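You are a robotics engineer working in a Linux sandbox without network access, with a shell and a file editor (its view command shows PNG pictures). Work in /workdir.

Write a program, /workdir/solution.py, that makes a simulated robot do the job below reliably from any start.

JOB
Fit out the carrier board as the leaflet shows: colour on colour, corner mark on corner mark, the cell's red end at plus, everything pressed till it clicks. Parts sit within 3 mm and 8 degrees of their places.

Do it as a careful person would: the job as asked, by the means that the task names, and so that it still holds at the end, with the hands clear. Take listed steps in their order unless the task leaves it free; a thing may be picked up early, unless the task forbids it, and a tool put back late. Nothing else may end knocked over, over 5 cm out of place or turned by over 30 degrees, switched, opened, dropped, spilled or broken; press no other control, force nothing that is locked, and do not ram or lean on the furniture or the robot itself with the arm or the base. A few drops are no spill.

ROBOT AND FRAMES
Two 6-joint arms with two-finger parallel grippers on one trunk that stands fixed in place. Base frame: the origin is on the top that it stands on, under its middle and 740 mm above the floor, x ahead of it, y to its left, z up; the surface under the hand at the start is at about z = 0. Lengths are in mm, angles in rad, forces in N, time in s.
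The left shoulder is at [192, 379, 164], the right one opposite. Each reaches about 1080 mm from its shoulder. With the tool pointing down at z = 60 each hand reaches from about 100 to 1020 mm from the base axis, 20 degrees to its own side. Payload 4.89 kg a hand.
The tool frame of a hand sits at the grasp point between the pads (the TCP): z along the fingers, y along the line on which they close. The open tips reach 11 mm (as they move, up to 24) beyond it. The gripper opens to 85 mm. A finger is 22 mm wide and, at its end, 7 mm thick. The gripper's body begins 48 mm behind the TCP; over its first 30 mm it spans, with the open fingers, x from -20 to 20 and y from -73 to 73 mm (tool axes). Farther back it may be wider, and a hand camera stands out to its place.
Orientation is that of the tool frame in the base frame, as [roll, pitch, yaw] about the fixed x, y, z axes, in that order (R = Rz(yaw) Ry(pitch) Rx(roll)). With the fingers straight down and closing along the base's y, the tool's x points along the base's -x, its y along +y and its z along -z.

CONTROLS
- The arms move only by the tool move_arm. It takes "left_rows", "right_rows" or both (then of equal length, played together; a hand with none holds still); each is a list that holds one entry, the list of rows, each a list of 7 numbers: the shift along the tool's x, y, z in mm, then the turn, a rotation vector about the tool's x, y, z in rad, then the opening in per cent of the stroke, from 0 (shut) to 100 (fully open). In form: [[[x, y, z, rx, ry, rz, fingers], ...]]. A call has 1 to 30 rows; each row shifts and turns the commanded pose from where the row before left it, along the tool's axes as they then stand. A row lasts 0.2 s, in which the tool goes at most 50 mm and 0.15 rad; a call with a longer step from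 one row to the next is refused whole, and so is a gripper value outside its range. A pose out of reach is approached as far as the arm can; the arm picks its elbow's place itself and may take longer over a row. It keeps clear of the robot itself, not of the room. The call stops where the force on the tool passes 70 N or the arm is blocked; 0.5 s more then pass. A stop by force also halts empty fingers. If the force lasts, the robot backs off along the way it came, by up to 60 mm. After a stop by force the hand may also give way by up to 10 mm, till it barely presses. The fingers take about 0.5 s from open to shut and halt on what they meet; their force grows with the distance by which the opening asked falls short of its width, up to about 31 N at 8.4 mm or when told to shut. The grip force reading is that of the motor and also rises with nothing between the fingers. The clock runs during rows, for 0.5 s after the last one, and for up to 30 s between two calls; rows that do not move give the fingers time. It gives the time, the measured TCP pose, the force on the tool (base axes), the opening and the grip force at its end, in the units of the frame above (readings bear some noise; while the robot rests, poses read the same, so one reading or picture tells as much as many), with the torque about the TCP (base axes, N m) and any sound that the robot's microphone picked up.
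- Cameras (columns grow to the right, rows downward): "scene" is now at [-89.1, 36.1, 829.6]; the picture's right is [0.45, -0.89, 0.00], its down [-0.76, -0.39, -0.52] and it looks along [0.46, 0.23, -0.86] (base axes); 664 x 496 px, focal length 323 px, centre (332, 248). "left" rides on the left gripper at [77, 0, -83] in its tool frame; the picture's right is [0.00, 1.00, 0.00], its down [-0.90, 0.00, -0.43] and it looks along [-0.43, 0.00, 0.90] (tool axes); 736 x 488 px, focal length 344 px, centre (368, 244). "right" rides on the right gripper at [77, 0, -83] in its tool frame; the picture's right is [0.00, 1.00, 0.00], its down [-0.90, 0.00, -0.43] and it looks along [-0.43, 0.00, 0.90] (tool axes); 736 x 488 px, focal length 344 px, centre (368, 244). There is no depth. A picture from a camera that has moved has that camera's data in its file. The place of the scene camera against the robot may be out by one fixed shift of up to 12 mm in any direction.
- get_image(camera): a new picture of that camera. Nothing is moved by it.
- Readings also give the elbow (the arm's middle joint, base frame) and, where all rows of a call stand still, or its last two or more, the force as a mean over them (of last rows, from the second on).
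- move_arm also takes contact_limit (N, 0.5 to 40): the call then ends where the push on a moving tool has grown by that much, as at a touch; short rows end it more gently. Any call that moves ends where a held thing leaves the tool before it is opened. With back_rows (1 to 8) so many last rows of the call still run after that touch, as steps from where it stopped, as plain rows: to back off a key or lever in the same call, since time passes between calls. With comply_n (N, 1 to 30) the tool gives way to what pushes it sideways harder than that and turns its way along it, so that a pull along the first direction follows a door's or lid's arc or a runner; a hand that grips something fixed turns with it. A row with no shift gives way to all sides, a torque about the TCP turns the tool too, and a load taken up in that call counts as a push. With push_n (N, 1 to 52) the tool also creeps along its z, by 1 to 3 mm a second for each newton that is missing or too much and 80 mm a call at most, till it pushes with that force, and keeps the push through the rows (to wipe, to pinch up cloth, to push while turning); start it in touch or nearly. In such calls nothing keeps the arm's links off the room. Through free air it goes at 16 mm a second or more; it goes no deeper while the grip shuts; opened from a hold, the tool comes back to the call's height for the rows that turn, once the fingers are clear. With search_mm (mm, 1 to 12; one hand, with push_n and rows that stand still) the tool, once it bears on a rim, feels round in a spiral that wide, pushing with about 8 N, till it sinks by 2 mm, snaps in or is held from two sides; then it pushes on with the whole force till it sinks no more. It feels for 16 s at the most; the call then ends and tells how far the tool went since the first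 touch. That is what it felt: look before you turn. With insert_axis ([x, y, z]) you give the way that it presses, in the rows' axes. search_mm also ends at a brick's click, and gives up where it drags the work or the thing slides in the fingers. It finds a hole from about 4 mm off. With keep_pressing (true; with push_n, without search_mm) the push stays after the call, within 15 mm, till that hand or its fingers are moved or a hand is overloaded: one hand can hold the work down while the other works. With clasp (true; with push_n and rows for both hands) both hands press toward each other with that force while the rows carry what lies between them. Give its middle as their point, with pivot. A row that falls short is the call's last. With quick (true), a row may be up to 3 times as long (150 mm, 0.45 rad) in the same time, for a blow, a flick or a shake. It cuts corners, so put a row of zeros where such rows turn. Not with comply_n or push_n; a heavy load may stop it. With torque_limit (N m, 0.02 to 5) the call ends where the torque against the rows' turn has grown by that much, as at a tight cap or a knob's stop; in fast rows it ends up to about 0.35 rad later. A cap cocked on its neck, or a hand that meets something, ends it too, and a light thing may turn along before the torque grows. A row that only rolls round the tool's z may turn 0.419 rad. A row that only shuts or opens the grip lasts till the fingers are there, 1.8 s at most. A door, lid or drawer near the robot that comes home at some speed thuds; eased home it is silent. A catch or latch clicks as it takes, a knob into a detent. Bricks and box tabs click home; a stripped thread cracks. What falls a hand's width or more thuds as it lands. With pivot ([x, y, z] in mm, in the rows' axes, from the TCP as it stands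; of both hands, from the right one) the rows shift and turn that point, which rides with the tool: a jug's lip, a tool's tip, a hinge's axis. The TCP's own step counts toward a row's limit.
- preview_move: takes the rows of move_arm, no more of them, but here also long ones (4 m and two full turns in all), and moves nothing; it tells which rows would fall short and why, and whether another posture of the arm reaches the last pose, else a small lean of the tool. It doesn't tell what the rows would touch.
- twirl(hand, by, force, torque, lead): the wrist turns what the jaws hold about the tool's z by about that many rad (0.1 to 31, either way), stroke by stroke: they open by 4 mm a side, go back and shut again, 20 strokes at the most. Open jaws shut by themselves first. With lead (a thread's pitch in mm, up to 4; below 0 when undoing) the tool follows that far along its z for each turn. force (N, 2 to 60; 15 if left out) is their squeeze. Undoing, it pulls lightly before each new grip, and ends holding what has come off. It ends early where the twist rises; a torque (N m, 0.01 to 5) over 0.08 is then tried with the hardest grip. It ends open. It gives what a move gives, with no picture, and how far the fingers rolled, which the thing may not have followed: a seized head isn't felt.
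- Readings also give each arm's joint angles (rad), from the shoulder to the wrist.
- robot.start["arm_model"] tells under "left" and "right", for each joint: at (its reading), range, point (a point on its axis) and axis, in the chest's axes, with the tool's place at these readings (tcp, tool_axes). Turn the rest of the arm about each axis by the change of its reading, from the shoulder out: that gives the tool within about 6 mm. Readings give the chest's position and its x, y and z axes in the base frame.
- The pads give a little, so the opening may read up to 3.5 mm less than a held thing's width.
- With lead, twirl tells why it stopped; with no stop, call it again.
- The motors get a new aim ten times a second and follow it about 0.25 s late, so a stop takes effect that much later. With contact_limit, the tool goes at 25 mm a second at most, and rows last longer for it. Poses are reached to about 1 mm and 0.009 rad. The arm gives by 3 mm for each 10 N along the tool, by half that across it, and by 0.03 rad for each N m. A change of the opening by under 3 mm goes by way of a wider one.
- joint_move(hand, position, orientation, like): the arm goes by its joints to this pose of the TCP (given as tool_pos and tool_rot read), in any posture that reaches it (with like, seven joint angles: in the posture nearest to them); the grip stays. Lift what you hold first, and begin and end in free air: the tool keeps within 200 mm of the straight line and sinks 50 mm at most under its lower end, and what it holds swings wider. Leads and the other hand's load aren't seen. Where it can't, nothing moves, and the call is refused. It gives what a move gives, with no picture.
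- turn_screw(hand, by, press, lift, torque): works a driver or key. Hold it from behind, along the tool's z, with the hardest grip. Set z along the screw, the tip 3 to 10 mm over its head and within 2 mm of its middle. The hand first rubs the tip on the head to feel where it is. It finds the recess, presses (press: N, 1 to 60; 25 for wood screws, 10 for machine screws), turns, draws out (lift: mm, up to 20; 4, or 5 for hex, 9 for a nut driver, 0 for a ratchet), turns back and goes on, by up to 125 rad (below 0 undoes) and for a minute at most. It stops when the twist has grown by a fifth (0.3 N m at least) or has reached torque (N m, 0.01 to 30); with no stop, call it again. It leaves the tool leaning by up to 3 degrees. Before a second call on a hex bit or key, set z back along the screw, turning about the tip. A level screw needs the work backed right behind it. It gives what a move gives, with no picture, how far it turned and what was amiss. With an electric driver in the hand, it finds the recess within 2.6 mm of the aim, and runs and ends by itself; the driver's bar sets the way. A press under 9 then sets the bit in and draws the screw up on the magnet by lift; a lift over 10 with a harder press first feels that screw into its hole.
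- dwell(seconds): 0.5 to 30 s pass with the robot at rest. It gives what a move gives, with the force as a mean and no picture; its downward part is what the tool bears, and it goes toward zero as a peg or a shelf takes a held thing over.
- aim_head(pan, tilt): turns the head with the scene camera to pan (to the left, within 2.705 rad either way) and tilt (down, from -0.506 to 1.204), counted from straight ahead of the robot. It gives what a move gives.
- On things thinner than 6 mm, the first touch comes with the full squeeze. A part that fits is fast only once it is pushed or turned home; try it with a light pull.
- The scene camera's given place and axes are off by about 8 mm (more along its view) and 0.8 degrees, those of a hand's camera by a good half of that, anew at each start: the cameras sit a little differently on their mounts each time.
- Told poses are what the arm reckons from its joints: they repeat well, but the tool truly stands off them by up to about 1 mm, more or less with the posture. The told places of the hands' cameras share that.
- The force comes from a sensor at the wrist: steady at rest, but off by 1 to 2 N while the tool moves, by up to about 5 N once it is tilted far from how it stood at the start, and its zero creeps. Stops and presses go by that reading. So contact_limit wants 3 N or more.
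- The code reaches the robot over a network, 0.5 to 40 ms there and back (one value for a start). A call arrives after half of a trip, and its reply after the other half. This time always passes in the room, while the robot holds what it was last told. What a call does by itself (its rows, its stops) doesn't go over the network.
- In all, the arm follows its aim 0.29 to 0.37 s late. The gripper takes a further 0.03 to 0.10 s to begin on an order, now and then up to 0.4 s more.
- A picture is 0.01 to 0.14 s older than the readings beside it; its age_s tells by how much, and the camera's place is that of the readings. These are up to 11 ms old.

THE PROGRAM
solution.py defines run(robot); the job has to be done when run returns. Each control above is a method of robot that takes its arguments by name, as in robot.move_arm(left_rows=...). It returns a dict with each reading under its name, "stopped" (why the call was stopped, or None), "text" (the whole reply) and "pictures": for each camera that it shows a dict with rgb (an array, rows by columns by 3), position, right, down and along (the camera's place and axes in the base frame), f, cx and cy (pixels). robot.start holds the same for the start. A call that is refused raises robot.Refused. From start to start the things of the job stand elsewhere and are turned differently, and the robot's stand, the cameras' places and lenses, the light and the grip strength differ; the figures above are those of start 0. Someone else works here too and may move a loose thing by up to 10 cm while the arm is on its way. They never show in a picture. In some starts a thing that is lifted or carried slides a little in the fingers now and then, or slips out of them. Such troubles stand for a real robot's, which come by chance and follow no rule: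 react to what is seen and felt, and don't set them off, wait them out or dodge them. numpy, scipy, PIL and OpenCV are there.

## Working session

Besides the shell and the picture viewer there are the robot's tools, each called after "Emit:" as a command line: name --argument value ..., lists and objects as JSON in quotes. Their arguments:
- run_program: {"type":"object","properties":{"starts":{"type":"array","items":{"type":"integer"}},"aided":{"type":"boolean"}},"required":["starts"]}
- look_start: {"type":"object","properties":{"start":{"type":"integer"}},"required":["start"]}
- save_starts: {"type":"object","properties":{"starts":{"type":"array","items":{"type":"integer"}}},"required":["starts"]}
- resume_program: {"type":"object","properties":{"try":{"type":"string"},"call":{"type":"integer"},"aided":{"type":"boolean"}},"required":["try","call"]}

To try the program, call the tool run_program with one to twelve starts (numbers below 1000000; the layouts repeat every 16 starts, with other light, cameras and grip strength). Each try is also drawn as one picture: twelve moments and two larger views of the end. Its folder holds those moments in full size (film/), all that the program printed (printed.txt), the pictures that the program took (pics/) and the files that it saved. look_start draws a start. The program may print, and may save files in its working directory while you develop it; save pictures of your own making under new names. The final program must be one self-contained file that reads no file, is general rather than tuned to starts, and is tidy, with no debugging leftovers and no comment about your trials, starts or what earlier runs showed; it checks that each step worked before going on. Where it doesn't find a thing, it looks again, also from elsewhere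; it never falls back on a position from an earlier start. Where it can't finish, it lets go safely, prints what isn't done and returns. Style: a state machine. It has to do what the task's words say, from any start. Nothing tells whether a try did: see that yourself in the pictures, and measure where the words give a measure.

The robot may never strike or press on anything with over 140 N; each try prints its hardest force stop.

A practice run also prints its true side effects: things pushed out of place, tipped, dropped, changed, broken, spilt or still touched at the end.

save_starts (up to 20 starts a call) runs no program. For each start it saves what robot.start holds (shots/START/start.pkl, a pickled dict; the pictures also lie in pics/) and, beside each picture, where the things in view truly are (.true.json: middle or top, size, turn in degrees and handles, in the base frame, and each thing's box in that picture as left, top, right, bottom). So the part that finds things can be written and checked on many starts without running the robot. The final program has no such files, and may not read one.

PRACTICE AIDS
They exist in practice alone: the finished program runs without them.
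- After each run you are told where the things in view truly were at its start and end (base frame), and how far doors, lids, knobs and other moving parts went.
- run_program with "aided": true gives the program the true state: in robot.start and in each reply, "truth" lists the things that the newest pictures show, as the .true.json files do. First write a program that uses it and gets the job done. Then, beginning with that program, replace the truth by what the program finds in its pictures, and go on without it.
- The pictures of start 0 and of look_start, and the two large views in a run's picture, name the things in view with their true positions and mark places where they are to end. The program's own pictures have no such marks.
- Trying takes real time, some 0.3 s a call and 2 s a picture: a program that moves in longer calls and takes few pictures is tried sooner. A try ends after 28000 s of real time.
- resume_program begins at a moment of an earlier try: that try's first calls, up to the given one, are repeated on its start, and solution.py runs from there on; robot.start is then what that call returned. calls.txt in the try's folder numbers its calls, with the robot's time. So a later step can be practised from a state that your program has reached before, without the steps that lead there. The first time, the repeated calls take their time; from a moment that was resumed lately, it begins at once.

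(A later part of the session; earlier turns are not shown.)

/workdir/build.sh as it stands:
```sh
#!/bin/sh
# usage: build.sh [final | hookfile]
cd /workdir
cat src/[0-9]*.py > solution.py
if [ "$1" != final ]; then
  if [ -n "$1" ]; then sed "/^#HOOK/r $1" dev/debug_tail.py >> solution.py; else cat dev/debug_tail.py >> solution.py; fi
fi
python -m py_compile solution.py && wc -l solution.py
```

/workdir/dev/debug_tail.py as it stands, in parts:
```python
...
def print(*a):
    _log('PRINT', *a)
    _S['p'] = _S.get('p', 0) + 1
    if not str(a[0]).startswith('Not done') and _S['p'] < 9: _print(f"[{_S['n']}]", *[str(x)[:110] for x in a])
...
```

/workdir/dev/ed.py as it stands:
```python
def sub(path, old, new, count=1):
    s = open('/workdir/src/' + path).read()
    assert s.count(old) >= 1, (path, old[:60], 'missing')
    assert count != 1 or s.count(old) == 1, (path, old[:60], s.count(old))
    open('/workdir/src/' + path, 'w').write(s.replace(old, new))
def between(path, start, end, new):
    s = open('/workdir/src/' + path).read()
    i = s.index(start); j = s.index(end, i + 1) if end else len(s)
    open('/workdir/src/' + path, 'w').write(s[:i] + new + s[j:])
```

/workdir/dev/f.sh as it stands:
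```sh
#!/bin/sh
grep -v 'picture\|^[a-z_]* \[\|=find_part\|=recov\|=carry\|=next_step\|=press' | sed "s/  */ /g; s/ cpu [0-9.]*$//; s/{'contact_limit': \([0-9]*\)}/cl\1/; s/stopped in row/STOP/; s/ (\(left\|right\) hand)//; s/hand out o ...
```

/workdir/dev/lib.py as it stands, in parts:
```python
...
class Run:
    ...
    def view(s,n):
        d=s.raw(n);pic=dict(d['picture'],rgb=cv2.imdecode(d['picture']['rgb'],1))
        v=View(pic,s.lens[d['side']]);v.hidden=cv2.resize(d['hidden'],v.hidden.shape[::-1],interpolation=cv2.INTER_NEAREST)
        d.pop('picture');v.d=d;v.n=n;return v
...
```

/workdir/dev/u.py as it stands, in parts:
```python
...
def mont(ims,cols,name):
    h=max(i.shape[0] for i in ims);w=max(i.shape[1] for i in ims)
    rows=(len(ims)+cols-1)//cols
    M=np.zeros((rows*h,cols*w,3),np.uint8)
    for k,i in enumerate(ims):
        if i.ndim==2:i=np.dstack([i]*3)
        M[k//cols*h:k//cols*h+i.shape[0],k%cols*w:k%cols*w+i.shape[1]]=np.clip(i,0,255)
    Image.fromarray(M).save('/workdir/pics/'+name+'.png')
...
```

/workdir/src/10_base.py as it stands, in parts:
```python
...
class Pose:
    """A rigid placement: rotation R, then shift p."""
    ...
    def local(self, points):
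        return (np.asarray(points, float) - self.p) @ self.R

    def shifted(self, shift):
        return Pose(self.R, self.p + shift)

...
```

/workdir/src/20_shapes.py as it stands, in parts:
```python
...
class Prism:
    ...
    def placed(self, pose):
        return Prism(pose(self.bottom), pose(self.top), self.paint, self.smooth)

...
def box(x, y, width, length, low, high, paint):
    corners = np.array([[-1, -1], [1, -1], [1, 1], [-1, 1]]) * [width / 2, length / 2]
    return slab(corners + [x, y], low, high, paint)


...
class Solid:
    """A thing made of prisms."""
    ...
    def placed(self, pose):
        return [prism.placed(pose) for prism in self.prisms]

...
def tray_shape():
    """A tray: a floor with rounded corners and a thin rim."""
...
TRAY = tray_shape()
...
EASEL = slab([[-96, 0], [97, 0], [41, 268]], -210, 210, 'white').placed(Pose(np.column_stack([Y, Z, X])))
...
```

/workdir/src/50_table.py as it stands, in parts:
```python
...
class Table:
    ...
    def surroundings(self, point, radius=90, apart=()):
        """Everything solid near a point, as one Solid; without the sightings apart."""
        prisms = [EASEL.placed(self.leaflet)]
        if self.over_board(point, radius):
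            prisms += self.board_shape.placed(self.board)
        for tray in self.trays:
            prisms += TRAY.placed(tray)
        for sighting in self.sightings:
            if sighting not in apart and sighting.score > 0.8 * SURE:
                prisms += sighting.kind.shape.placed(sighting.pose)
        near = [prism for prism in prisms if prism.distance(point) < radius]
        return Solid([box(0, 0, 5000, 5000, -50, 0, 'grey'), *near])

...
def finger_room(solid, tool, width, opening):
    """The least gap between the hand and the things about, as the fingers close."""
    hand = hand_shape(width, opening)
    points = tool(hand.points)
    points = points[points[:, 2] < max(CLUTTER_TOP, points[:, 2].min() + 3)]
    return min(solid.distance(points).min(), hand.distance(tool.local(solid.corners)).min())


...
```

```bash
cd /workdir && cat dev/debug_tail.py && cat dev/step.sh && cat dev/lib.py && dev/step.sh 034 141 5 200 | head -70
```

```text
# ======== development wrapper (not part of the final program) ========
import pickle as _pk, sys as _sys, time as _time, traceback as _tb
_LOG = open('log.txt', 'w')
_S = dict(t=0.0, n=0, truth={}, state='', job=None, last=[])
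_NAMES = {'blue disp':'display','black pro':'processor','teal radi':'radio','red pulse':'pulse sensor','purple mo':'motion sensor','grey buzz':'buzzer','orange vi':'motor','yellow cl':'clock','white cha':'charger','green ter':'terminal block','knurled s':'knob','green but':'green cap','blue butt':'blue cap','yellow bu':'yellow cap','red butto':'red cap','blue lith':'cell'}
np.set_printoptions(precision=1, suppress=True, linewidth=200)
def _log(*a):
    _LOG.write(' '.join(str(x) for x in a) + '\n'); _LOG.flush()
_print = print
def print(*a):
    _log('PRINT', *a)
    _S['p'] = _S.get('p', 0) + 1
    if not str(a[0]).startswith('Not done') and _S['p'] < 9: _print(f"[{_S['n']}]", *[str(x)[:110] for x in a])
def _fmt(v):
    if isinstance(v, Pose): return f'<{v.p} y{np.degrees(v.yaw):.1f} t{np.degrees(v.tilt):.1f}>'
    if isinstance(v, (float, np.floating)): return f'{v:.2f}'
    if isinstance(v, Sighting): return f'{v.kind.name}:{v.score:.2f}{_fmt(v.pose)}'
    return str(v)
def _err(kind, pose):
    c = pose(kind.shape.centre)
    ts = [t for t in _S['last'] if _NAMES.get(t['name'][:9]) == kind.name]
    if not ts: return 'truth?'
    t = min(ts, key=lambda t: norm(c - t['centre']))
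    low = pose(kind.shape.points)[:, 2].min()
    return f"ERR {np.append((c - t['centre'])[:2], low - t['foot_top_z'][0])} yaw {np.degrees(wrap(pose.yaw - np.radians(t['yaw']))) if kind.shape.axis is not Z else 0:.1f} tt {t['tilt']}"
class _Proxy:
    def __init__(s, r): s.r = r; s.start = r.start; s.Refused = r.Refused
    def __getattr__(s, name):
        def call(**kw):
            d = getattr(s.r, name)(**kw); _S['n'] += 1; _S['t'] = d.get('t', _S['t'])
            if name == 'move_arm':
                side = 'left' if 'left_rows' in kw else 'right'; rows = kw[side + '_rows'][0]
                odd = [l.replace('the force on the tool changed by as much as was asked', 'touch').split('; the commanded')[0][:170] for l in d['text'].split('\n') if not l.startswith(('left_', 'right_', 'chest', 'head', 't:', 'left joints', 'right joints', 'stops so far'))]
                _log(f"   {_S['n']} {side[0]} n{len(rows)}", np.array(d[side + '_tool_pos']), 'F', np.array(d[side + '_force']), f"w{d[side + '_grip_width']:.1f}/{rows[-1][6] * .85:.1f} g{d[side + '_grip_force']:.0f}", {k: v for k, v in kw.items() if 'rows' not in k and 'axis' not in k} or '', *odd)
            elif name == 'preview_move' and 'fall short' in d['text']: _log(f"   {_S['n']} PREVIEW", d['text'][d['text'].find('('):][:100])
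            elif name == 'get_image':
                _S['last'] = d.get('truth') or []; _log(f"   {_S['n']} picture {kw['camera']}")
            return d
        return call
_view = Workspace.view
def _logview(self, picture, lens, arm=None):
    v = _view(self, picture, lens, arm); j = _S['job']
    _pk.dump(dict(picture={**picture, 'rgb': cv2.imencode('.jpg', picture['rgb'], [cv2.IMWRITE_JPEG_QUALITY, 98, cv2.IMWRITE_JPEG_SAMPLING_FACTOR, cv2.IMWRITE_JPEG_SAMPLING_FACTOR_444])[1]}, side=arm.side if arm else 'scene', hidden=v.hidden[::4, ::4].copy(), truth=_S['last'], state=_S['state'],
                  step=STEPS.index(j.step) if j.step else None, fitted=[STEPS.index(s) for s in j.table.fitted], tool=arm and (arm.pose.R, arm.pose.p), width=arm and arm.width, held=j.held and (j.held.R, j.held.p),
                  board=j.table.board and (j.table.board.R, j.table.board.p)), open(f"v{_S['n']:04d}.pkl", 'wb'))
    return v
Workspace.view = _logview
def _save(j):
    P = lambda p: p and (p.R, p.p)
    _pk.dump(dict(lens={a.side: (a.lens.mount.R, a.lens.mount.p, a.lens.balance) for a in j.workspace.arms}, leaflet=P(j.table.leaflet), board=P(j.table.board), trays=[P(t) for t in j.table.trays]), open('world.pkl', 'wb'))
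def _wrap(name):
    f = getattr(Job, name)
    def g(self):
        _S['state'] = name; t0 = _time.process_time(); loc = {}
        _log(f"{name} [{self.kind.name if self.kind else ''}] t={_S['t']}")
        def tracer(frame, event, arg):
            if frame.f_code is not f.__code__: return None
            frame.f_trace_lines = False
            def ret(frame, event, arg):
                if event == 'return': loc.update(frame.f_locals)
                return ret
            _sys.settrace(lambda *a: None)
            return ret
        _sys.settrace(tracer)
        try: return f(self)
        finally:
            _sys.settrace(None)
            out = [f'{k}={_fmt(loc[k])}' for k in ('score', 'pose', 'rise', 'short', 'slid', 'within') if k in loc]
            if name in ('pick', 'align', 'check_seat') and 'part' in loc: out += [_fmt(loc['part']), _err(self.kind, loc['part'])]
            if name == 'align' and self.held: out += ['moved', self.held(self.kind.shape.centre) - self.plan.grasp.hand.inverse(self.kind.shape.centre), np.degrees(rotvec(self.held.R @ self.plan.grasp.hand.R)), 'home', _fmt(self.home)]
            if name == 'inspect': out += [_fmt(self.sighting), _err(self.kind, self.sighting.pose), 'REJ' * (not loc.get('found') and self.sighting.score > SURE), 'near', [f'{s.kind.name}:{s.score:.2f}' for s in self.table.sightings if s is not self.sighting and norm(s.centre - self.sighting.centre) < 80]]
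            if name == 'choose_grasp' and self.plan: p = self.plan; out += [p.arm.side, 'direct' if p.direct else 'ROUND', f'cost {p.cost:.1f} w{p.grasp.width} open {p.opening} lean {np.degrees(p.grasp.lean):.0f}', p.grasp.hand.inverse(Z * self.kind.hold) - Z * finger_reach(p.grasp.width), _fmt(p.goal)]
            if name == 'find_bore': out += ['flipped' if self.sighting.pose is not loc.get('part') else 'kept']
            if name == 'learn_cameras': out += [_fmt(self.table.board)] + [(a.lens.mount.p, rotvec(a.lens.mount.R) * 1000, a.lens.balance * 100) for a in self.workspace.arms]
            if name == 'map_table': out += [_fmt(self.table.leaflet), *map(_fmt, self.table.trays)] + ['\n      ' + _fmt(s) for s in sorted(self.table.sightings, key=lambda s: -s.score)[:30]]
            if name in ('learn_cameras', 'map_table'): _save(self)
            _log(f' ={name}', *out, f'cpu {_time.process_time() - t0:.1f}')
    g.__name__ = name
    setattr(Job, name, g)
for _n, _f in list(vars(Job).items()):
    if callable(_f) and _f.__code__.co_argcount == 1 and _n not in ('run', 'holding', 'further_views', 'listen_anew', 'clicked', 'let_go'): _wrap(_n)
#HOOK
def run(robot):
    t0 = _time.time()
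    _S['job'] = job = Job(_Proxy(robot))
    try: job.run()
    except Exception: _log(_tb.format_exc()); _print(_tb.format_exc()[-700:])
    _print('fitted', len(job.table.fitted), 'calls', _S['n'], 'sim', _S['t'], 'real', round(_time.time() - t0), 'cpu', round(_time.process_time()))
#!/bin/sh
# step.sh RUN START STEPINDEX
awk -v k=$3 '/^next_step/{n++} n==k+1' /workdir/runs/$1_start$2/log.txt | /workdir/dev/f.sh ${4:-150}
import glob,pickle,sys,time
for f in sorted(glob.glob('/workdir/src/[0-9]*.py')): exec(compile(open(f).read(),f,'exec'),globals())
from u import mont
def draw(im,view,shape,pose,s=1,o=(0,0),col=(0,255,0)):
    ol=Outline(shape,pose,view)
    for q,t in zip(view.project(pose(ol.points)),ol.trust):
        q=(q-o)*s;cv2.circle(im,(int(round(q[0])),int(round(q[1]))),1,col if t>.5 else (255,0,255),-1)
def crop(view,shape,pose,n=330,k=1.4,dots=True):
    c=pose(shape.centre);uv=view.project(c);r=shape.radius*k*view.f/view.camera.local(c)[2];s=n/2/r;o=uv-r
    im=cv2.warpAffine(view.rgb,np.array([[s,0,-s*o[0]],[0,s,-s*o[1]]]),(n,n),flags=cv2.INTER_CUBIC)
    if dots:draw(im,view,shape,pose,s,o)
    return im
KINDS=list(dict.fromkeys(k for k,_,_ in STEPS))
NAMES={'blue disp':'display','black pro':'processor','teal radi':'radio','red pulse':'pulse sensor','purple mo':'motion sensor','grey buzz':'buzzer','orange vi':'motor','yellow cl':'clock','white cha':'charger','green ter':'terminal block','knurled s':'knob','green but':'green cap','blue butt':'blue cap','yellow bu':'yellow cap','red butto':'red cap','blue lith':'cell'}
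def kind_of(t):
    n=NAMES.get(t['name'][:9]);return next((k for k in KINDS if k.name==n),None)
import os
class Run:
    def __init__(s,name):
        s.dir=sorted(glob.glob(f'/workdir/runs/{name}*'))[0]
        w=pickle.load(open(s.dir+'/world.pkl','rb')) if os.path.exists(s.dir+'/world.pkl') else dict(lens={},leaflet=None,board=None,trays=[])
        s.lens={k:Lens() for k in ('left','right','scene')}
        for k,(R,p,b) in w['lens'].items(): s.lens[k]=Lens(Pose(R,p),b)
        P=lambda q:q and Pose(*q)
        s.leaflet,s.board,s.trays=P(w['leaflet']),P(w['board']),[P(t) for t in w['trays']]
        s.ids=sorted(int(f[-8:-4]) for f in glob.glob(s.dir+'/v*.pkl'))
    def raw(s,n): return pickle.load(open(f'{s.dir}/v{n:04d}.pkl','rb'))
    def view(s,n):
        d=s.raw(n);pic=dict(d['picture'],rgb=cv2.imdecode(d['picture']['rgb'],1))
        v=View(pic,s.lens[d['side']]);v.hidden=cv2.resize(d['hidden'],v.hidden.shape[::-1],interpolation=cv2.INTER_NEAREST)
        d.pop('picture');v.d=d;v.n=n;return v
    def views(s,*states): return [v for v in map(s.view,s.ids) if v.d['state'] in states]
def true_pose(t):
    k=kind_of(t);p=Pose.flat(0,0,0,np.radians(t['yaw']))
    return Pose(p.R,np.append((np.array(t['centre'])-p(k.shape.centre))[:2],t['foot_top_z'][0]))
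 206 l n10 [511.3 157.7 85.3] F [ 0.5 -0.8 -0.5] w50.0/50.0 g0 
 209 l n17 [469.4 236.6 85.4] F [ 0.2 -0.7 -0.2] w50.0/50.0 g0 
 =inspect buzzer:0.70<[528.4 217.8 -0.4] y-126.4 t0.0> ERR [-0.6 0.8 -0.4] yaw -0.4 tt 0
 =choose_grasp left direct cost 4.5 w22 open 30 lean 0 [ 0. 0. -5.] <[116. -6. 0.4] y0.0 t0.0>
 212 l n16 [527.9 218.2 73.5] F [ 0.1 -0.5 0.2] w30.0/30.0 g0 
 214 l n3 [528.1 216.9 50.5] F [ 0.2 -0.8 0.3] w30.0/30.0 g0 
 215 l n9 [528.6 217.3 35.5] F [ 0.3 -0.9 1. ] w30.0/30.0 g0 cl5 STOP 8: touch
 =pick score=0.71 short=7.13 within=7.57 <[528.7 217.7 -0.4] y-126.0 t0.0> ERR [-0.3 0.7 -0.4] yaw -0.0 tt 0
PRINT pick: the fingers did not get down beside the part
 216 l n5 [528.3 217.9 79.6] F [ 0.4 -0.4 -0.8] w30.0/30.0 g0 
 218 l n4 [510. 159.8 84.6] F [ 0.6 -0.5 0. ] w30.0/30.0 g0 
 221 l n17 [469.7 235.7 84.7] F [ 0.8 -0.9 -0.4] w30.0/30.0 g0 
 =inspect buzzer:0.76<[528.4 217.7 -0.2] y-126.5 t0.0> ERR [-0.6 0.7 -0.2] yaw -0.5 tt 0
 =choose_grasp left direct cost 8.3 w22 open 30 lean 12 [-0. -0. -1.8] <[116. -6. 0.4] y0.0 t0.0>
 224 l n30 [512.6 223.7 77.7] F [ 0.2 -0.6 -0.5] w30.0/30.0 g0 
 225 l n10 [524.5 220.5 75.6] F [ 0.6 -0.7 -0.7] w30.0/30.0 g0 
 227 l n3 [524.7 220.7 52.3] F [ 1. -0.5 -0.5] w30.0/30.0 g0 
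 228 l n9 [524.6 220.7 37.1] F [ 1.4 -0.9 0.6] w30.0/30.0 g0 cl5 STOP 9: touch
 229 l n5 [524.5 220.8 37.1] F [ 0.5 -0.9 0.9] w30.0/30.0 g0 cl4 STOP 3: touch
 =pick score=0.88 short=5.91 within=0 <[528.5 217.8 -0.3] y-126.2 t0.0> ERR [-0.5 0.8 -0.3] yaw -0.2 tt 0
PRINT pick: the fingers did not get down beside the part
 230 l n5 [524.1 220.8 79.5] F [ 0.6 -0.2 -1.2] w30.0/30.0 g0 
 232 l n6 [470. 199. 85.2] F [ 1. -0.4 -0.1] w30.0/30.0 g0 
 235 l n18 [510. 275.5 85.6] F [ 0.5 -1.2 0.3] w30.0/30.0 g0 
 =inspect buzzer:0.74<[528.6 217.9 -0.4] y-125.9 t0.0> ERR [-0.4 0.9 -0.4] yaw 0.1 tt 0
 =choose_grasp left direct cost 11.8 w22 open 30 lean -12 [ 0. 0. -1.8] <[116. -6. 0.4] y0.0 t0.0>
 238 l n15 [524.7 220.1 76.1] F [ 0.4 -0.1 -1.3] w30.0/30.0 g0 
 240 l n3 [524.9 220. 53.1] F [ 0.5 -0.1 -0.7] w30.0/30.0 g0 
 241 l n9 [524.8 219.9 34.7] F [ 0.5 -0.4 -0.6] w30.0/30.0 g0 cl5 STOP 9: touch
 242 l n3 [525.1 219.9 33.2] F [ 0.5 -0.5 -0.5] w30.0/30.0 g0 cl4
 243 l n3 [525. 219.9 33.1] F [ 0.7 -0.9 -0.4] w22.0/17.0 g20 
 =pick score=0.67 short=2.15 within=2.06 <[528.7 217.4 -0.4] y-126.2 t0.0> ERR [-0.3 0.4 -0.4] yaw -0.2 tt 0
 244 l n7 [524.8 220. 81.4] F [ 0.6 -0.9 -1.3] w22.0/17.0 g20 
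 246 l n19 [194.9 81.3 80.3] F [ 1.2 -1. -0.1] w22.0/17.0 g20 
 =align slid=0 <[195.3 76.9 46.7] y-175.8 t0.4> ERR [-0.8 0.8 -0.4] yaw -0.8 tt 1 moved [ 0.6 -0.1 2.1] [ 0. 0.1 -0. ] home <[195.5 75.5 18.6] y-175.9 t0.0>
 249 l n3 [195.3 79.3 63.8] F [ 0.7 -1.3 -0.1] w22.0/17.0 g20 
 250 l n5 [195.4 79.2 58.5] F [ 1.6 -1. 2.1] w22.0/17.0 g19 cl4
 251 l n3 [195.3 79.3 57. ] F [ 0.7 -1.1 -0.3] w28.0/28.0 g0 
 252 l n6 [195.2 79.8 102. ] F [ 0.6 -1.6 -0.5] w28.0/28.0 g0 
 =insert short=1.37
 =check_seat score=0.88 <[195.4 74.5 25.3] y-175.9 t36.4> ERR [0.2 0.1 1.1] yaw 0.1 tt 37
 255 l n6 [195.6 83. 72.5] F [ 0.1 -0.9 -0.2] w15.2/14.6 g0 
 256 l n11 [195.7 75.8 58.6] F [-0.9 3.1 6. ] w15.2/14.6 g0 cl12
 257 l n6 [195.9 76.7 52.4] F [ 0. 1.4 16.9] w14.4/14.6 g0 {'push_n': 28.0} heard: snap
 258 l n6 [195.3 76.6 52.8] F [ 0.3 -2.5 2.8] w14.4/14.6 g0 {'push_n': 2.0, 'comply_n': 1.5}
 259 l n2 [194.8 76.9 69.6] F [ 0.9 -0.1 -0.4] w14.4/14.6 g0 
 260 l n5 [196.1 75.9 98.6] F [ 0.7 -0.8 -0.8] w50.4/50.0 g0 
 =check_seat score=0.97 <[195.4 75.3 18.4] y-176.1 t0.5> ERR [-0.5 1.3 -0.7] yaw -0.1 tt 0
```

```bash
cd /workdir && cat src/10_base.py src/20_shapes.py
```

```text
"""Fit out the carrier board as its leaflet shows.

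The file has five layers: shapes of the things, vision (finding those shapes in pictures), the arms
(kinematics, clearance, paths), grasp planning, and the state machine that does the job.
Lengths are in mm, angles in rad, forces in N.
"""
import functools
import itertools
from dataclasses import dataclass, field, replace

import cv2
import numpy as np
from numpy.lib.stride_tricks import sliding_window_view
from scipy.optimize import least_squares
from scipy.spatial.transform import Rotation

PI = np.pi
X, Y, Z = np.eye(3)


# ---------------------------------------------------------------------------------------------
# Geometry
# ---------------------------------------------------------------------------------------------

def norm(v):
    return np.linalg.norm(v, axis=-1)


def unit(v):
    return v / np.maximum(norm(v), 1e-9)[..., None]


def dot(a, b):
    return (a * b).sum(-1)


def wrap(angle):
    return (angle + PI) % (2 * PI) - PI


def turn(rotvec):
    return Rotation.from_rotvec(rotvec).as_matrix()


def rotvec(matrix):
    return Rotation.from_matrix(matrix).as_rotvec()


def swing(a, b):
    """The smallest rotation that takes unit vector a to unit vector b."""
    axis = np.cross(a, b)
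    angle = np.arctan2(norm(axis), a @ b)
    if norm(axis) < 1e-6:
        axis = np.cross(a, Y if abs(a[1]) < 0.9 else X)
    return turn(unit(axis) * angle)


def sphere_points(count):
    """Unit vectors spread evenly over the sphere."""
    index = np.arange(count)
    z = 1 - (2 * index + 1) / count
    angle = index * PI * (3 - 5 ** 0.5)
    return np.column_stack([np.sqrt(1 - z * z) * np.cos(angle), np.sqrt(1 - z * z) * np.sin(angle), z])


def grid(xs, ys, z=0.0):
    """Points on a level grid, as rows (y) by columns (x) by 3."""
    return np.stack(np.broadcast_arrays(np.asarray(xs)[None, :], np.asarray(ys)[:, None], float(z)), -1)


class Pose:
    """A rigid placement: rotation R, then shift p."""

    def __init__(self, R=np.eye(3), p=(0, 0, 0)):
        self.R = np.asarray(R, float)
        self.p = np.asarray(p, float)

    @staticmethod
    def flat(x, y, z, yaw=0.0):
        return Pose(turn(Z * yaw), (x, y, z))

    def __call__(self, points):
        return np.asarray(points, float) @ self.R.T + self.p

    def __matmul__(self, other):
        return Pose(self.R @ other.R, self(other.p))

    def local(self, points):
        return (np.asarray(points, float) - self.p) @ self.R

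    def shifted(self, shift):
        return Pose(self.R, self.p + shift)

    def turned(self, rotation, about):
        return Pose(rotation @ self.R, about + rotation @ (self.p - about))

    @property
    def inverse(self):
        return Pose(self.R.T, -self.p @ self.R)

    @property
    def yaw(self):
        return np.arctan2(self.R[1, 0], self.R[0, 0])

    @property
    def tilt(self):
        return np.arccos(np.clip(self.R[2, 2], -1, 1))


# ---------------------------------------------------------------------------------------------
# Shapes of the things
# ---------------------------------------------------------------------------------------------

# Each paint: its usual colour in a picture, and the least and greatest brightness relative to that.
PAINTS = {
    'teal': ((25, 125, 118), 0.3, 1.9),
    'blue': ((35, 72, 155), 0.25, 1.9),
    'purple': ((92, 45, 140), 0.25, 1.9),
    'red': ((175, 38, 38), 0.25, 1.7),
    'yellow': ((205, 165, 30), 0.25, 1.5),
    'orange': ((210, 102, 42), 0.25, 1.5),
    'green': ((62, 150, 75), 0.2, 1.8),
    'resist': ((35, 105, 58), 0.3, 1.9),
    'black': ((28, 28, 28), 0.0, 2.2),
    'grey': ((112, 112, 116), 0.4, 1.7),
    'silver': ((170, 170, 170), 0.35, 1.5),
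    'dull': ((85, 85, 85), 0.25, 1.9),
    'white': ((220, 220, 215), 0.55, 1.2),
    'pale': ((120, 152, 115), 0.5, 1.4),
    'beige': ((180, 170, 152), 0.5, 1.4),
}
PAINT_NAMES = list(PAINTS)
PAINT_RGB = np.array([paint[0] for paint in PAINTS.values()], np.float32)
BACKGROUND = -1


class Prism:
    """A convex solid between two like rings of corners, anticlockwise as seen from the top one."""

    def __init__(self, bottom, top, paint, smooth=False):
        self.bottom, self.top, self.paint, self.smooth = bottom, top, paint, smooth
        up = unit(top[0] - bottom[0])
        self.normals = np.vstack([unit(np.cross(np.roll(top, -1, 0) - top, up)), up, -up])
        self.offsets = dot(self.normals, np.vstack([top, top[0], bottom[0]]))

    def placed(self, pose):
        return Prism(pose(self.bottom), pose(self.top), self.paint, self.smooth)

    def distance(self, point):
        return (self.normals @ point - self.offsets).max()

    def edges(self):
        """The edges' starts and ends, the normals of their two faces and whether they are sharp."""
        sides, sharp = self.normals[:-2], np.ones(len(self.top), bool)
        up = np.broadcast_to(self.normals[-2], sides.shape)
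        groups = [(self.top, np.roll(self.top, -1, 0), sides, up, sharp)]
        if norm(self.top[0] - self.bottom[0]) > 0.2:
            groups += [(self.bottom, np.roll(self.bottom, -1, 0), sides, -up, sharp),
                       (self.bottom, self.top, sides, np.roll(sides, 1, 0), sharp != self.smooth)]
        return map(np.concatenate, zip(*groups))


def slab(outline, low, high, paint, smooth=False):
    return Prism(*(np.column_stack([outline, np.full(len(outline), z, float)]) for z in (low, high)), paint, smooth)


def box(x, y, width, length, low, high, paint):
    corners = np.array([[-1, -1], [1, -1], [1, 1], [-1, 1]]) * [width / 2, length / 2]
    return slab(corners + [x, y], low, high, paint)


def drum(x, y, diameter, low, high, paint):
    angle = np.arange(20) * PI / 10
    return slab(np.column_stack([np.cos(angle), np.sin(angle)]) * diameter * 0.505 + [x, y], low, high, paint, True)


def corner_mark(x, y, leg, z, paint):
    return slab([[x, y], [x, y - leg], [x + leg, y]], z, z + 0.06, paint)


class Solid:
    """A thing made of prisms."""

    def __init__(self, prisms):
        self.prisms = prisms
        self.paint = np.array([PAINT_NAMES.index(prism.paint) for prism in prisms])
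        self.normals = np.vstack([prism.normals for prism in prisms]).astype(np.float32)
        self.offsets = np.concatenate([prism.offsets for prism in prisms]).astype(np.float32)
        self.corners = np.vstack([prism.top for prism in prisms])
        self.first_plane = np.cumsum([0] + [len(prism.offsets) for prism in prisms[:-1]])

    def placed(self, pose):
        return [prism.placed(pose) for prism in self.prisms]

    def distance(self, points):
        """How far points lie outside (a little less than that, off corners); below zero inside."""
        beyond = np.asarray(points, np.float32) @ self.normals.T - self.offsets
        return np.maximum.reduceat(beyond, self.first_plane, axis=-1).min(-1)

    def cast(self, eye, targets):
        """Follow rays from the eye through the targets: distance to the first hit, and its paint."""
        slope = unit(targets - eye).astype(np.float32) @ self.normals.T
        slope[slope == 0] = 1e-12
        reach = (self.offsets - self.normals @ eye.astype(np.float32)) / slope
        enter = np.maximum.reduceat(np.where(slope < 0, reach, -np.inf), self.first_plane, axis=-1)
        leave = np.minimum.reduceat(np.where(slope > 0, reach, np.inf), self.first_plane, axis=-1)
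        enter[(enter > leave) | (leave < 0)] = np.inf
        distance = enter.min(-1)
        return distance, np.where(np.isfinite(distance), self.paint[enter.argmin(-1)], BACKGROUND)


class Shape(Solid):
    """A solid that can be looked for: it has sample points along its edges."""
    SIDES = sphere_points(200)
    SAMPLES = 80

    def __init__(self, prisms, spacing=1.5, axis=None, detail=20, spins=(0,), lying=None):
        super().__init__(prisms)
        self.axis = axis            # of a round thing, else None
        self.spins = spins          # turns about that axis, or about z, after which it is as good as before
        self.detail = detail        # its radius in pixels when it is searched for
        self.lying = lying or self  # how it looks on its side
        columns = []
        for prism in prisms:
            start, end, face1, face2, sharp = prism.edges()
            counts = np.maximum(1, np.round(norm(end - start) / spacing)).astype(int)
            edge = np.repeat(np.arange(len(counts)), counts)
            share = (np.arange(len(edge)) - (np.cumsum(counts) - counts)[edge] + 0.5) / counts[edge]
            columns.append([start[edge] + (end - start)[edge] * share[:, None], unit(end - start)[edge],
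                            face1[edge], face2[edge], sharp[edge]])
        self.points, self.tangents, self.face1, self.face2, self.sharp = map(np.concatenate, zip(*columns))
        self.low, self.high = self.points.min(0), self.points.max(0)
        self.centre = (self.low + self.high) / 2
        self.radius = norm(self.points - self.centre).max()
        self._templates = {}

    def look(self, rotation):
        return self if abs(rotation[2, 2]) > 0.7 else self.lying

    def visible_edges(self, eye):
        """Edge samples seen from the eye: their indices, a direction across each, the paints on both sides."""
        sight = self.points - eye
        front1, front2 = dot(self.face1, sight) < 0, dot(self.face2, sight) < 0
        index = np.flatnonzero((front1 != front2) | (front1 & front2 & self.sharp))
        index = index[self.cast(eye, self.points[index])[0] > norm(sight[index]) - 0.4]
        across = unit(np.cross(self.tangents[index], sight[index]))
        ahead, behind = (self.cast(eye, self.points[index] + step * across)[1] for step in (0.45, -0.45))
        return index, across, ahead, behind

    def template(self, side):
        """What is seen from one of SIDES: edge points, their tangents, face points, their paints."""
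        if side not in self._templates:
            rng = np.random.default_rng(side)
            eye = self.centre + self.SIDES[side] * self.radius * 10
            index, _, ahead, behind = self.visible_edges(eye)
            index = np.resize(rng.permutation(index[ahead != behind]), self.SAMPLES)
            frame = swing(Z, self.SIDES[side])
            targets = self.centre + rng.uniform(-1, 1, (1500, 2)) @ frame[:, :2].T * self.radius
            distance, paint = self.cast(eye, targets)
            hit = np.flatnonzero(paint != BACKGROUND)
            weight = np.bincount(paint[hit])[paint[hit]] ** -0.5
            hit = rng.choice(hit, self.SAMPLES, p=weight / weight.sum())
            faces = eye + unit(targets[hit] - eye) * distance[hit, None]
            self._templates[side] = self.points[index], self.tangents[index], faces, paint[hit]
        return self._templates[side]


@dataclass(eq=False)
class Kind:
    """A sort of part. Its shape stands upright on z = 0, turned as it sits on the board."""
    name: str
    shape: Shape
    seat: float         # height of its foot above the board when it is home
    rest: float         # the same when it has been set into its socket but not pressed
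    entry: float        # the same when it just clears its socket
    hold: float         # the level at which the fingers bear on it
    depths: tuple       # how far the fingertips may reach past that level, the best first
    push: float         # a force that is enough to click it home
    deck: float         # the level at which the fingertips press on it
    spread: float = 0   # their opening then; a module rocks in its socket, so it is pressed along both headers


PCB_LOW, PCB_TOP = 9.0, 10.1
ALL_ROUND = np.arange(24) * PI / 12
BOARD_TOP = 18.0


def module(name, paint, width, length, *fittings):
    inset, leg, mark = (0.9, 6.3, 'black') if paint in ('yellow', 'white') else (0.2, 7.5, 'white')
    prisms = [box(0, 0, width, length, PCB_LOW, PCB_TOP, paint),
              box(3 - width / 2, 0, 4, length - 5, 0, PCB_LOW, 'black'),
              box(width / 2 - 3, 0, 4, length - 10, 0, PCB_LOW, 'black'),
              corner_mark(inset - width / 2, length / 2 - inset, leg, PCB_TOP, mark), *fittings]
    spread = np.clip(np.ptp(fittings[0].top[:, 0]) + 2.5, 13, 21)
    return Kind(name, Shape(prisms), 0.4, 5.4, 8.4, 9.3, (5, 3.2, 1.8), 28, PCB_TOP, spread)


def chip(y, width, length, top, paint):
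    return box(0, y, width, length, PCB_TOP, top, paint)


def cap(paint):
    shape = Shape([drum(0, 0, 14, 0, 10, paint)], axis=Z, spins=ALL_ROUND)
    return Kind(paint + ' cap', shape, 4.4, 5.2, 9.5, 7, (4.5, 2.5, 0.5), 15, 10)


def knob():
    """Bare metal: bright where it faces up, dull elsewhere."""
    def shape(ends, side, lying=None):
        prisms = [drum(0, 0, 16, 15, 16, ends), drum(0, 0, 17.6, 0, 15, side), drum(0, 0, 17.6, -0.05, 0, ends)]
        return Shape(prisms, axis=Z, spins=ALL_ROUND, lying=lying)

    return Kind('knob', shape('silver', 'dull', shape('dull', 'silver')), 6.7, 8.0, 19.0, 10, (6, 3, 0), 12, 16)


def terminal_block():
    faces = [Pose(turn(Z * yaw) @ turn(X * PI / 2)) for yaw in (0, PI)]
    prisms = [box(0, 0, 20.7, 12.7, 8, 20, 'green'), box(0, 0, 19, 8, 0, 8, 'green')]
    for x in (-7.5, -2.5, 2.5, 7.5):
        prisms += [drum(x, 0, 3.6, 20, 20.1, 'silver'), *map(box(x, 13, 3.2, 4, 6.35, 6.4, 'black').placed, faces)]
    return Kind('terminal block', Shape(prisms, spins=(0, PI)), 0.6, 2.0, 8.4, 14, (4, 1.5, -1), 16, 20)


def cell():
    standing = [drum(0, 0, 14, -24.6, 13.7, 'blue'), drum(0, 0, 14, 13.7, 23.5, 'red'),
                drum(0, 0, 5, 23.5, 24.8, 'silver')]
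    prisms = Solid(standing).placed(Pose(turn(Y * PI / 2), Z * 7))
    return Kind('cell', Shape(prisms, axis=X, spins=(0, 0.3, -0.3)), 4.3, 9.0, 16.0, 7, (4, 2.5), 25, 14)


DISPLAY = module('display', 'blue', 42, 46, drum(0, -2, 35.5, PCB_TOP, 12.6, 'black'))
PROCESSOR = module('processor', 'black', 30, 52, chip(6, 18, 22, 13, 'silver'), chip(-22, 8, 6, 13, 'silver'))
RADIO = module('radio', 'teal', 24, 36, chip(4.2, 12, 15, 13, 'silver'))
PULSE = module('pulse sensor', 'red', 22, 30, chip(0, 9, 12, 12, 'black'))
MOTION = module('motion sensor', 'purple', 22, 24, chip(3, 7, 7, 11.3, 'black'))
BUZZER = module('buzzer', 'grey', 22, 22, drum(0, 0, 12, PCB_TOP, 19, 'black'))
MOTOR = module('motor', 'orange', 22, 28, drum(0, 0, 9.7, PCB_TOP, 13.3, 'silver'))
CLOCK = module('clock', 'yellow', 26, 26, chip(3, 7, 7, 11.3, 'black'), chip(-6, 7.5, 2.6, 13, 'silver'))
CHARGER = module('charger', 'white', 24, 32, chip(3, 7, 7, 11.3, 'black'), chip(-12, 8, 6, 13, 'silver'))
TERMINAL = terminal_block()
KNOB = knob()
CELL = cell()

# The leaflet's steps in their order: each part with its place on the board.
STEPS = [(DISPLAY, 12, 52), (PROCESSOR, -52, 50), (RADIO, -106, 52),
         (PULSE, 116, 52), (MOTION, 70, 52),
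         (BUZZER, 116, -6), (MOTOR, 74, -6), (CLOCK, 30, -6), (CHARGER, -106, -6),
         (TERMINAL, -114, -62), (TERMINAL, -76, -62),
         (KNOB, -32, -62), (KNOB, 6, -62),
         (cap('green'), 120, -62), (cap('blue'), 94, -62), (cap('yellow'), 68, -62), (cap('red'), 42, -62),
         (CELL, -38, -6)]


def socket(kind, x, y):
    """What the bare board has at a part's place."""
    paint = kind.shape.prisms[0].paint
    width, length, _ = kind.shape.high - kind.shape.low
    if kind is TERMINAL:
        return [box(x, y, 23.5, 12.5, 0, 8, 'green'), box(x, y, 19.5, 8.5, 8, 8.05, 'black')]
    if kind is KNOB:
        return [box(x, y, 12.5, 12.5, 0, 6.3, 'silver'), drum(x, y, 5, 6.3, 18.5, 'silver')]
    if kind is CELL:
        clips = [box(x + dx, y + dy, 7, 2.4, 4, 14.3, 'black') for dx in (-18.5, 18.5) for dy in (-8.6, 8.6)]
        return [box(x, y, 58, 20, 0, 4, 'black'), box(x - 28.2, y, 3, 19, 0, 16, 'black'),
                box(x + 28.2, y, 3, 19, 0, 16, 'red'), *clips]
    if kind.shape.axis is not None:
        return [drum(x, y, 22.6, 0, 0.02, 'white'), drum(x, y, 20.2, 0, 0.04, paint),
                box(x, y, 12, 12, 0, 3.5, 'black'), drum(x, y, 5.2, 3.5, 9, 'white')]
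    length = np.ptp(kind.shape.prisms[0].top[:, 1])
    return [box(x, y, width + 6.4, length + 6.4, 0, 0.02, 'white'), box(x, y, width + 4, length + 4, 0, 0.04, paint),
            corner_mark(x - width / 2 - 6.2, y + length / 2 + 6.2, 9.2, 0, 'white'),
            box(x + 3 - width / 2, y, 8, length, 0, 7.5, 'black'),
            box(x - 3 + width / 2, y, 8, length - 5, 0, 7.5, 'black')]


def board_shape(fitted):
    """The carrier board, its origin in the middle of its top, with the parts of these steps on it."""
    prisms = [box(0, 0, 278, 174, -1.6, 0, 'resist'), box(0, 0, 290, 186, -BOARD_TOP, -10, 'silver')]
    for kind, x, y in STEPS:
        prisms += socket(kind, x, y)
    for kind, x, y in fitted:
        prisms += kind.shape.placed(Pose.flat(x, y, kind.seat))
    return Shape(prisms, spacing=4, detail=50)


def tray_shape():
    """A tray: a floor with rounded corners and a thin rim."""
    angle = np.concatenate([(quarter + np.linspace(0, 1, 4)) * PI / 2 for quarter in range(4)])
    outward = np.column_stack([np.cos(angle), np.sin(angle)])
    hubs = np.repeat([[1, 1], [-1, 1], [-1, -1], [1, -1]], 4, axis=0) * [105, 125]
    outer, inner = hubs + 15 * outward, hubs + 12 * outward
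    rim = [slab([outer[i - 1], outer[i], inner[i], inner[i - 1]], 0, 12, 'beige') for i in range(len(outer))]
    return Shape([slab(inner, 0, TRAY_FLOOR, 'beige'), *rim], spacing=6, detail=100)


def leaflet_shape():
    """The leaflet's sloping sheet with its pictures."""
    pictures = [(-100, 52, 112, 65, -0.15, 'resist'), (101, 47, 104, 66, 0, 'resist'), (20, 134, 366, 58, 0, 'pale'),
                (-152, 218, 80, 46, -0.15, 'resist'), (-50, 216, 84, 46, -0.12, 'pale'),
                (45, 208, 76, 40, -0.05, 'pale'), (156, 222, 84, 46, -0.12, 'pale')]
    prisms = [box(0, 0, width, height, 0, 0.1, paint).placed(Pose.flat(x, y, 0, yaw))
              for x, y, width, height, yaw, paint in pictures]
    sheet = Solid([box(0, 148.5, 420, 297, -1, 0, 'white'), *prisms])
    return Shape(sheet.placed(Pose(turn(X * 1.1), (0, -93, 1))), spacing=8, detail=30)


TRAY_FLOOR = 4.0
TRAY = tray_shape()
LEAFLET = leaflet_shape()
EASEL = slab([[-96, 0], [97, 0], [41, 268]], -210, 210, 'white').placed(Pose(np.column_stack([Y, Z, X])))
# The wall behind the leaflet, allowing for a leaflet that stands a little askew either way.
WALLS = [box(0, 500, 4000, 1000, 0, 2000, 'white').placed(Pose.flat(0, 165, 0, yaw)) for yaw in (-0.07, 0.07)]


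def finger_reach(opening):
    """How far the fingertips stand beyond the TCP."""
    return np.sqrt(57.15 ** 2 - (opening / 2 - 5) ** 2) - 32.4


def fingertips(opening):
    """Points along the ends of both fingers, in the tool's frame."""
    return grid([-11, 0, 11], [-opening / 2 - 3, opening / 2 + 3], finger_reach(opening)).reshape(-1, 3)


@functools.lru_cache(maxsize=None)
def hand_shape(narrow, wide):
    """The room that the hand takes, in the tool's frame, as its fingers move between two openings."""
    tip, prisms = finger_reach(narrow), [drum(0, 0, 84, -150, -78, 'black')]
    for inner, outer, breadth, top, end in ((0, 7, 22, 38, 0), (7, 14.5, 16, 45, 3), (0, 19, 39, 75, 40),
                                            (19, 42, 28, 80, 44)):
        inner, outer = narrow / 2 + inner, wide / 2 + outer
        prisms += [box(0, side * (inner + outer) / 2, breadth, outer - inner, tip - top, tip - end, 'black')
                   for side in (-1, 1)]
    return Shape(prisms, spacing=2.5)
```

```bash
cd /workdir/dev && cat > l13.py <<'E'
exec(open('lib.py').read())
r=Run('034_start141')
print(r.leaflet.p, np.degrees(r.leaflet.yaw), [t.p for t in r.trays])
vs=[r.view(n) for n in r.ids if 205<=n<=240]
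print([v.n for v in vs])
for t in vs[2].d['truth']:
    if 'leaf' in t['name'] or 'buzz' in t['name']: print(t)
mont([v.rgb for v in vs[:4]],2,'a')
v=vs[2]
tool=Pose(*v.d['tool'])
print(tool.R, r.leaflet.local(tool.p))
E
python l13.py
```

```text
[ 6.53656507e+02  2.91495903e+01 -5.46388542e-01] -89.8256347349442 [array([369.44492014, 330.29995652,  -0.54632239]), array([ 369.51127196, -270.46002664,   -0.54636552])]
[207, 210, 213, 219, 222, 226, 233, 236, 239]
{'name': 'grey buzzer module', 'centre': [529.0, 217.0, 10.0], 'size': [22.0, 22.0, 19.0], 'yaw': -126.0, 'tilt': 0, 'foot_top_z': [0.0, 19.0]}
[[-0.80412233  0.59446205 -0.0014656 ]
 [ 0.59445629  0.80412209  0.00306407]
 [ 0.003       0.00159265 -0.99999423]] [-189.43224693 -125.18060636   74.04636123]
```

View /workdir/pics/a.png

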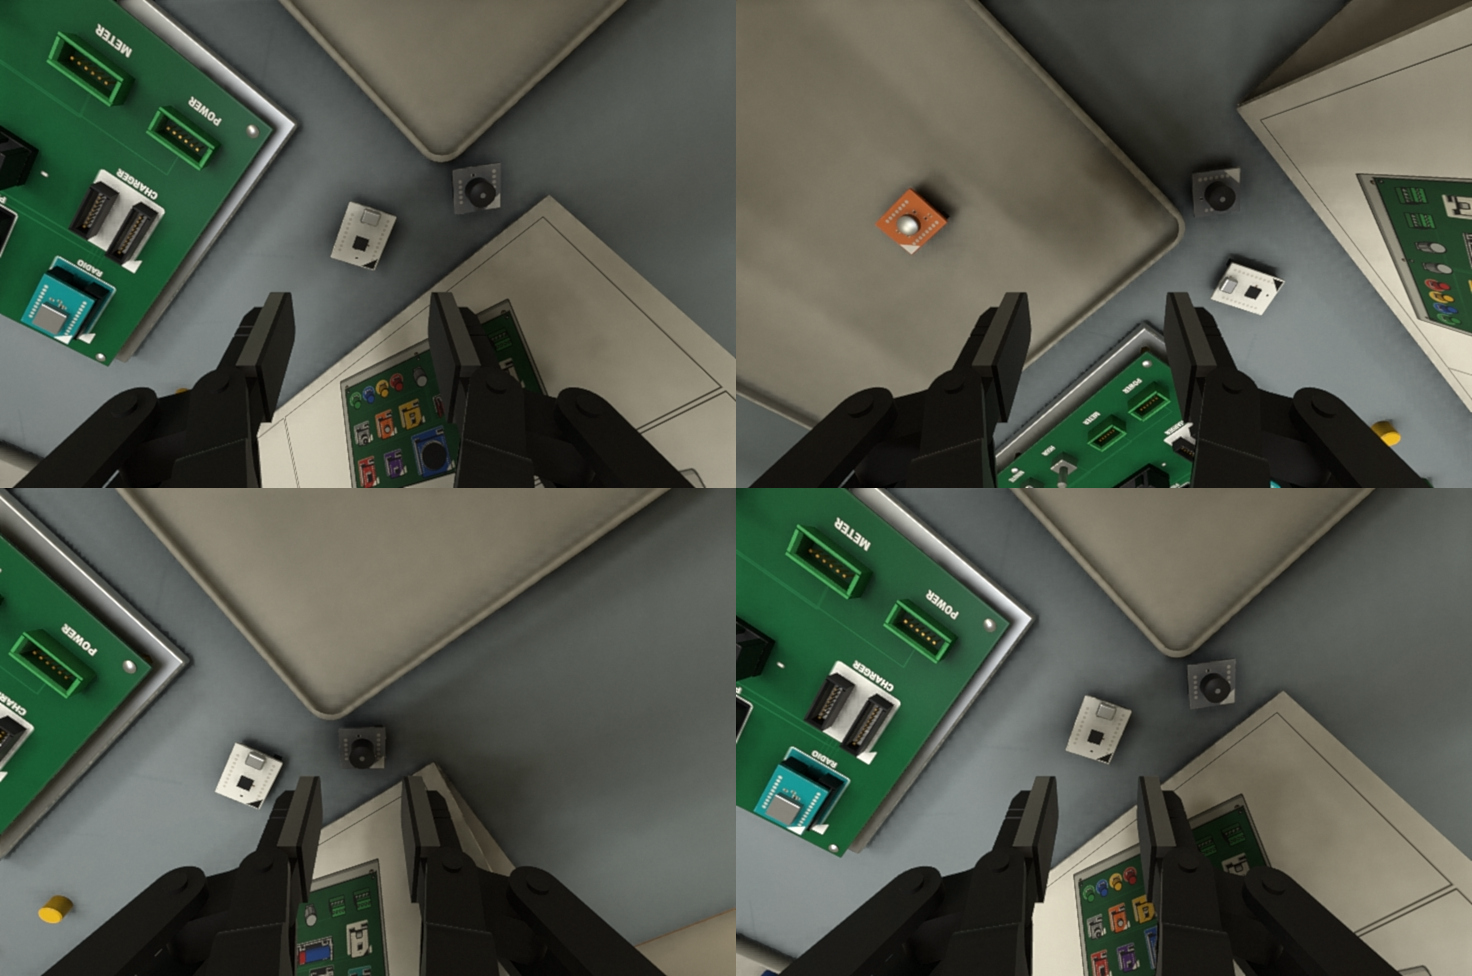

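```bash
cd /workdir/dev && cat > l13.py <<'E'
exec(open('lib.py').read())
r=Run('034_start141')
walls=Solid([box(s*118.5,0,3,280,0,12,'beige') for s in (-1,1)]+[box(0,s*138.5,240,3,0,12,'beige') for s in (-1,1)])
for n,p in ((213,(528.6,217.3,35.5)),(226,(524.6,220.7,37.1)),(239,(524.8,219.9,34.7))):
    v=r.view(n); tool=Pose(v.d['tool'][0],p)
    for dz in (0,-3):
        t=tool.shifted(Z*dz)
        print(n,dz,'round',finger_room(Solid(TRAY.placed(r.trays[0])),t,30,30),'square',finger_room(Solid(walls.placed(r.trays[0])),t,30,30),'easel',finger_room(Solid([EASEL.placed(r.leaflet)]),t,30,30))
for t in r.view(210).d['truth']:
    if 'tray' in t['name']: print(t)
print(r.trays[0].p,r.trays[0].yaw)
E
python l13.py
```

```text
213 0 round 4.7271423 square 0.18471336 easel 11.474579
213 -3 round 4.7271423 square 0.16711903 easel 10.10907
226 0 round 3.9661255 square 0.03854561 easel 13.832245
226 -3 round 3.4924622 square -0.64317894 easel 12.466736
239 0 round 4.0798035 square 0.38546085 easel 12.714569
239 -3 round 3.7902222 square -0.2252407 easel 11.34906
[369.44492014 330.29995652  -0.54632239] -1.5699206473587521
```

```bash
cd /workdir/dev && python - <<'E'
from ed import *
sub('20_shapes.py',"TRAY = tray_shape()\n","""TRAY = tray_shape()
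TRAY_CORNERS = Solid([box(x * (120 - width / 2), y * (140 - length / 2), width, length, 0, 12, 'beige')
                      for x in (-1, 1) for y in (-1, 1) for width, length in ((3, 15), (15, 3))])   # to be kept off too
""")
sub('50_table.py',"            prisms += TRAY.placed(tray)\n","            prisms += TRAY.placed(tray) + TRAY_CORNERS.placed(tray)\n")
E
cd /workdir && ./build.sh && awk 'length>120' src/*.py
```

```text
2239 solution.py
```

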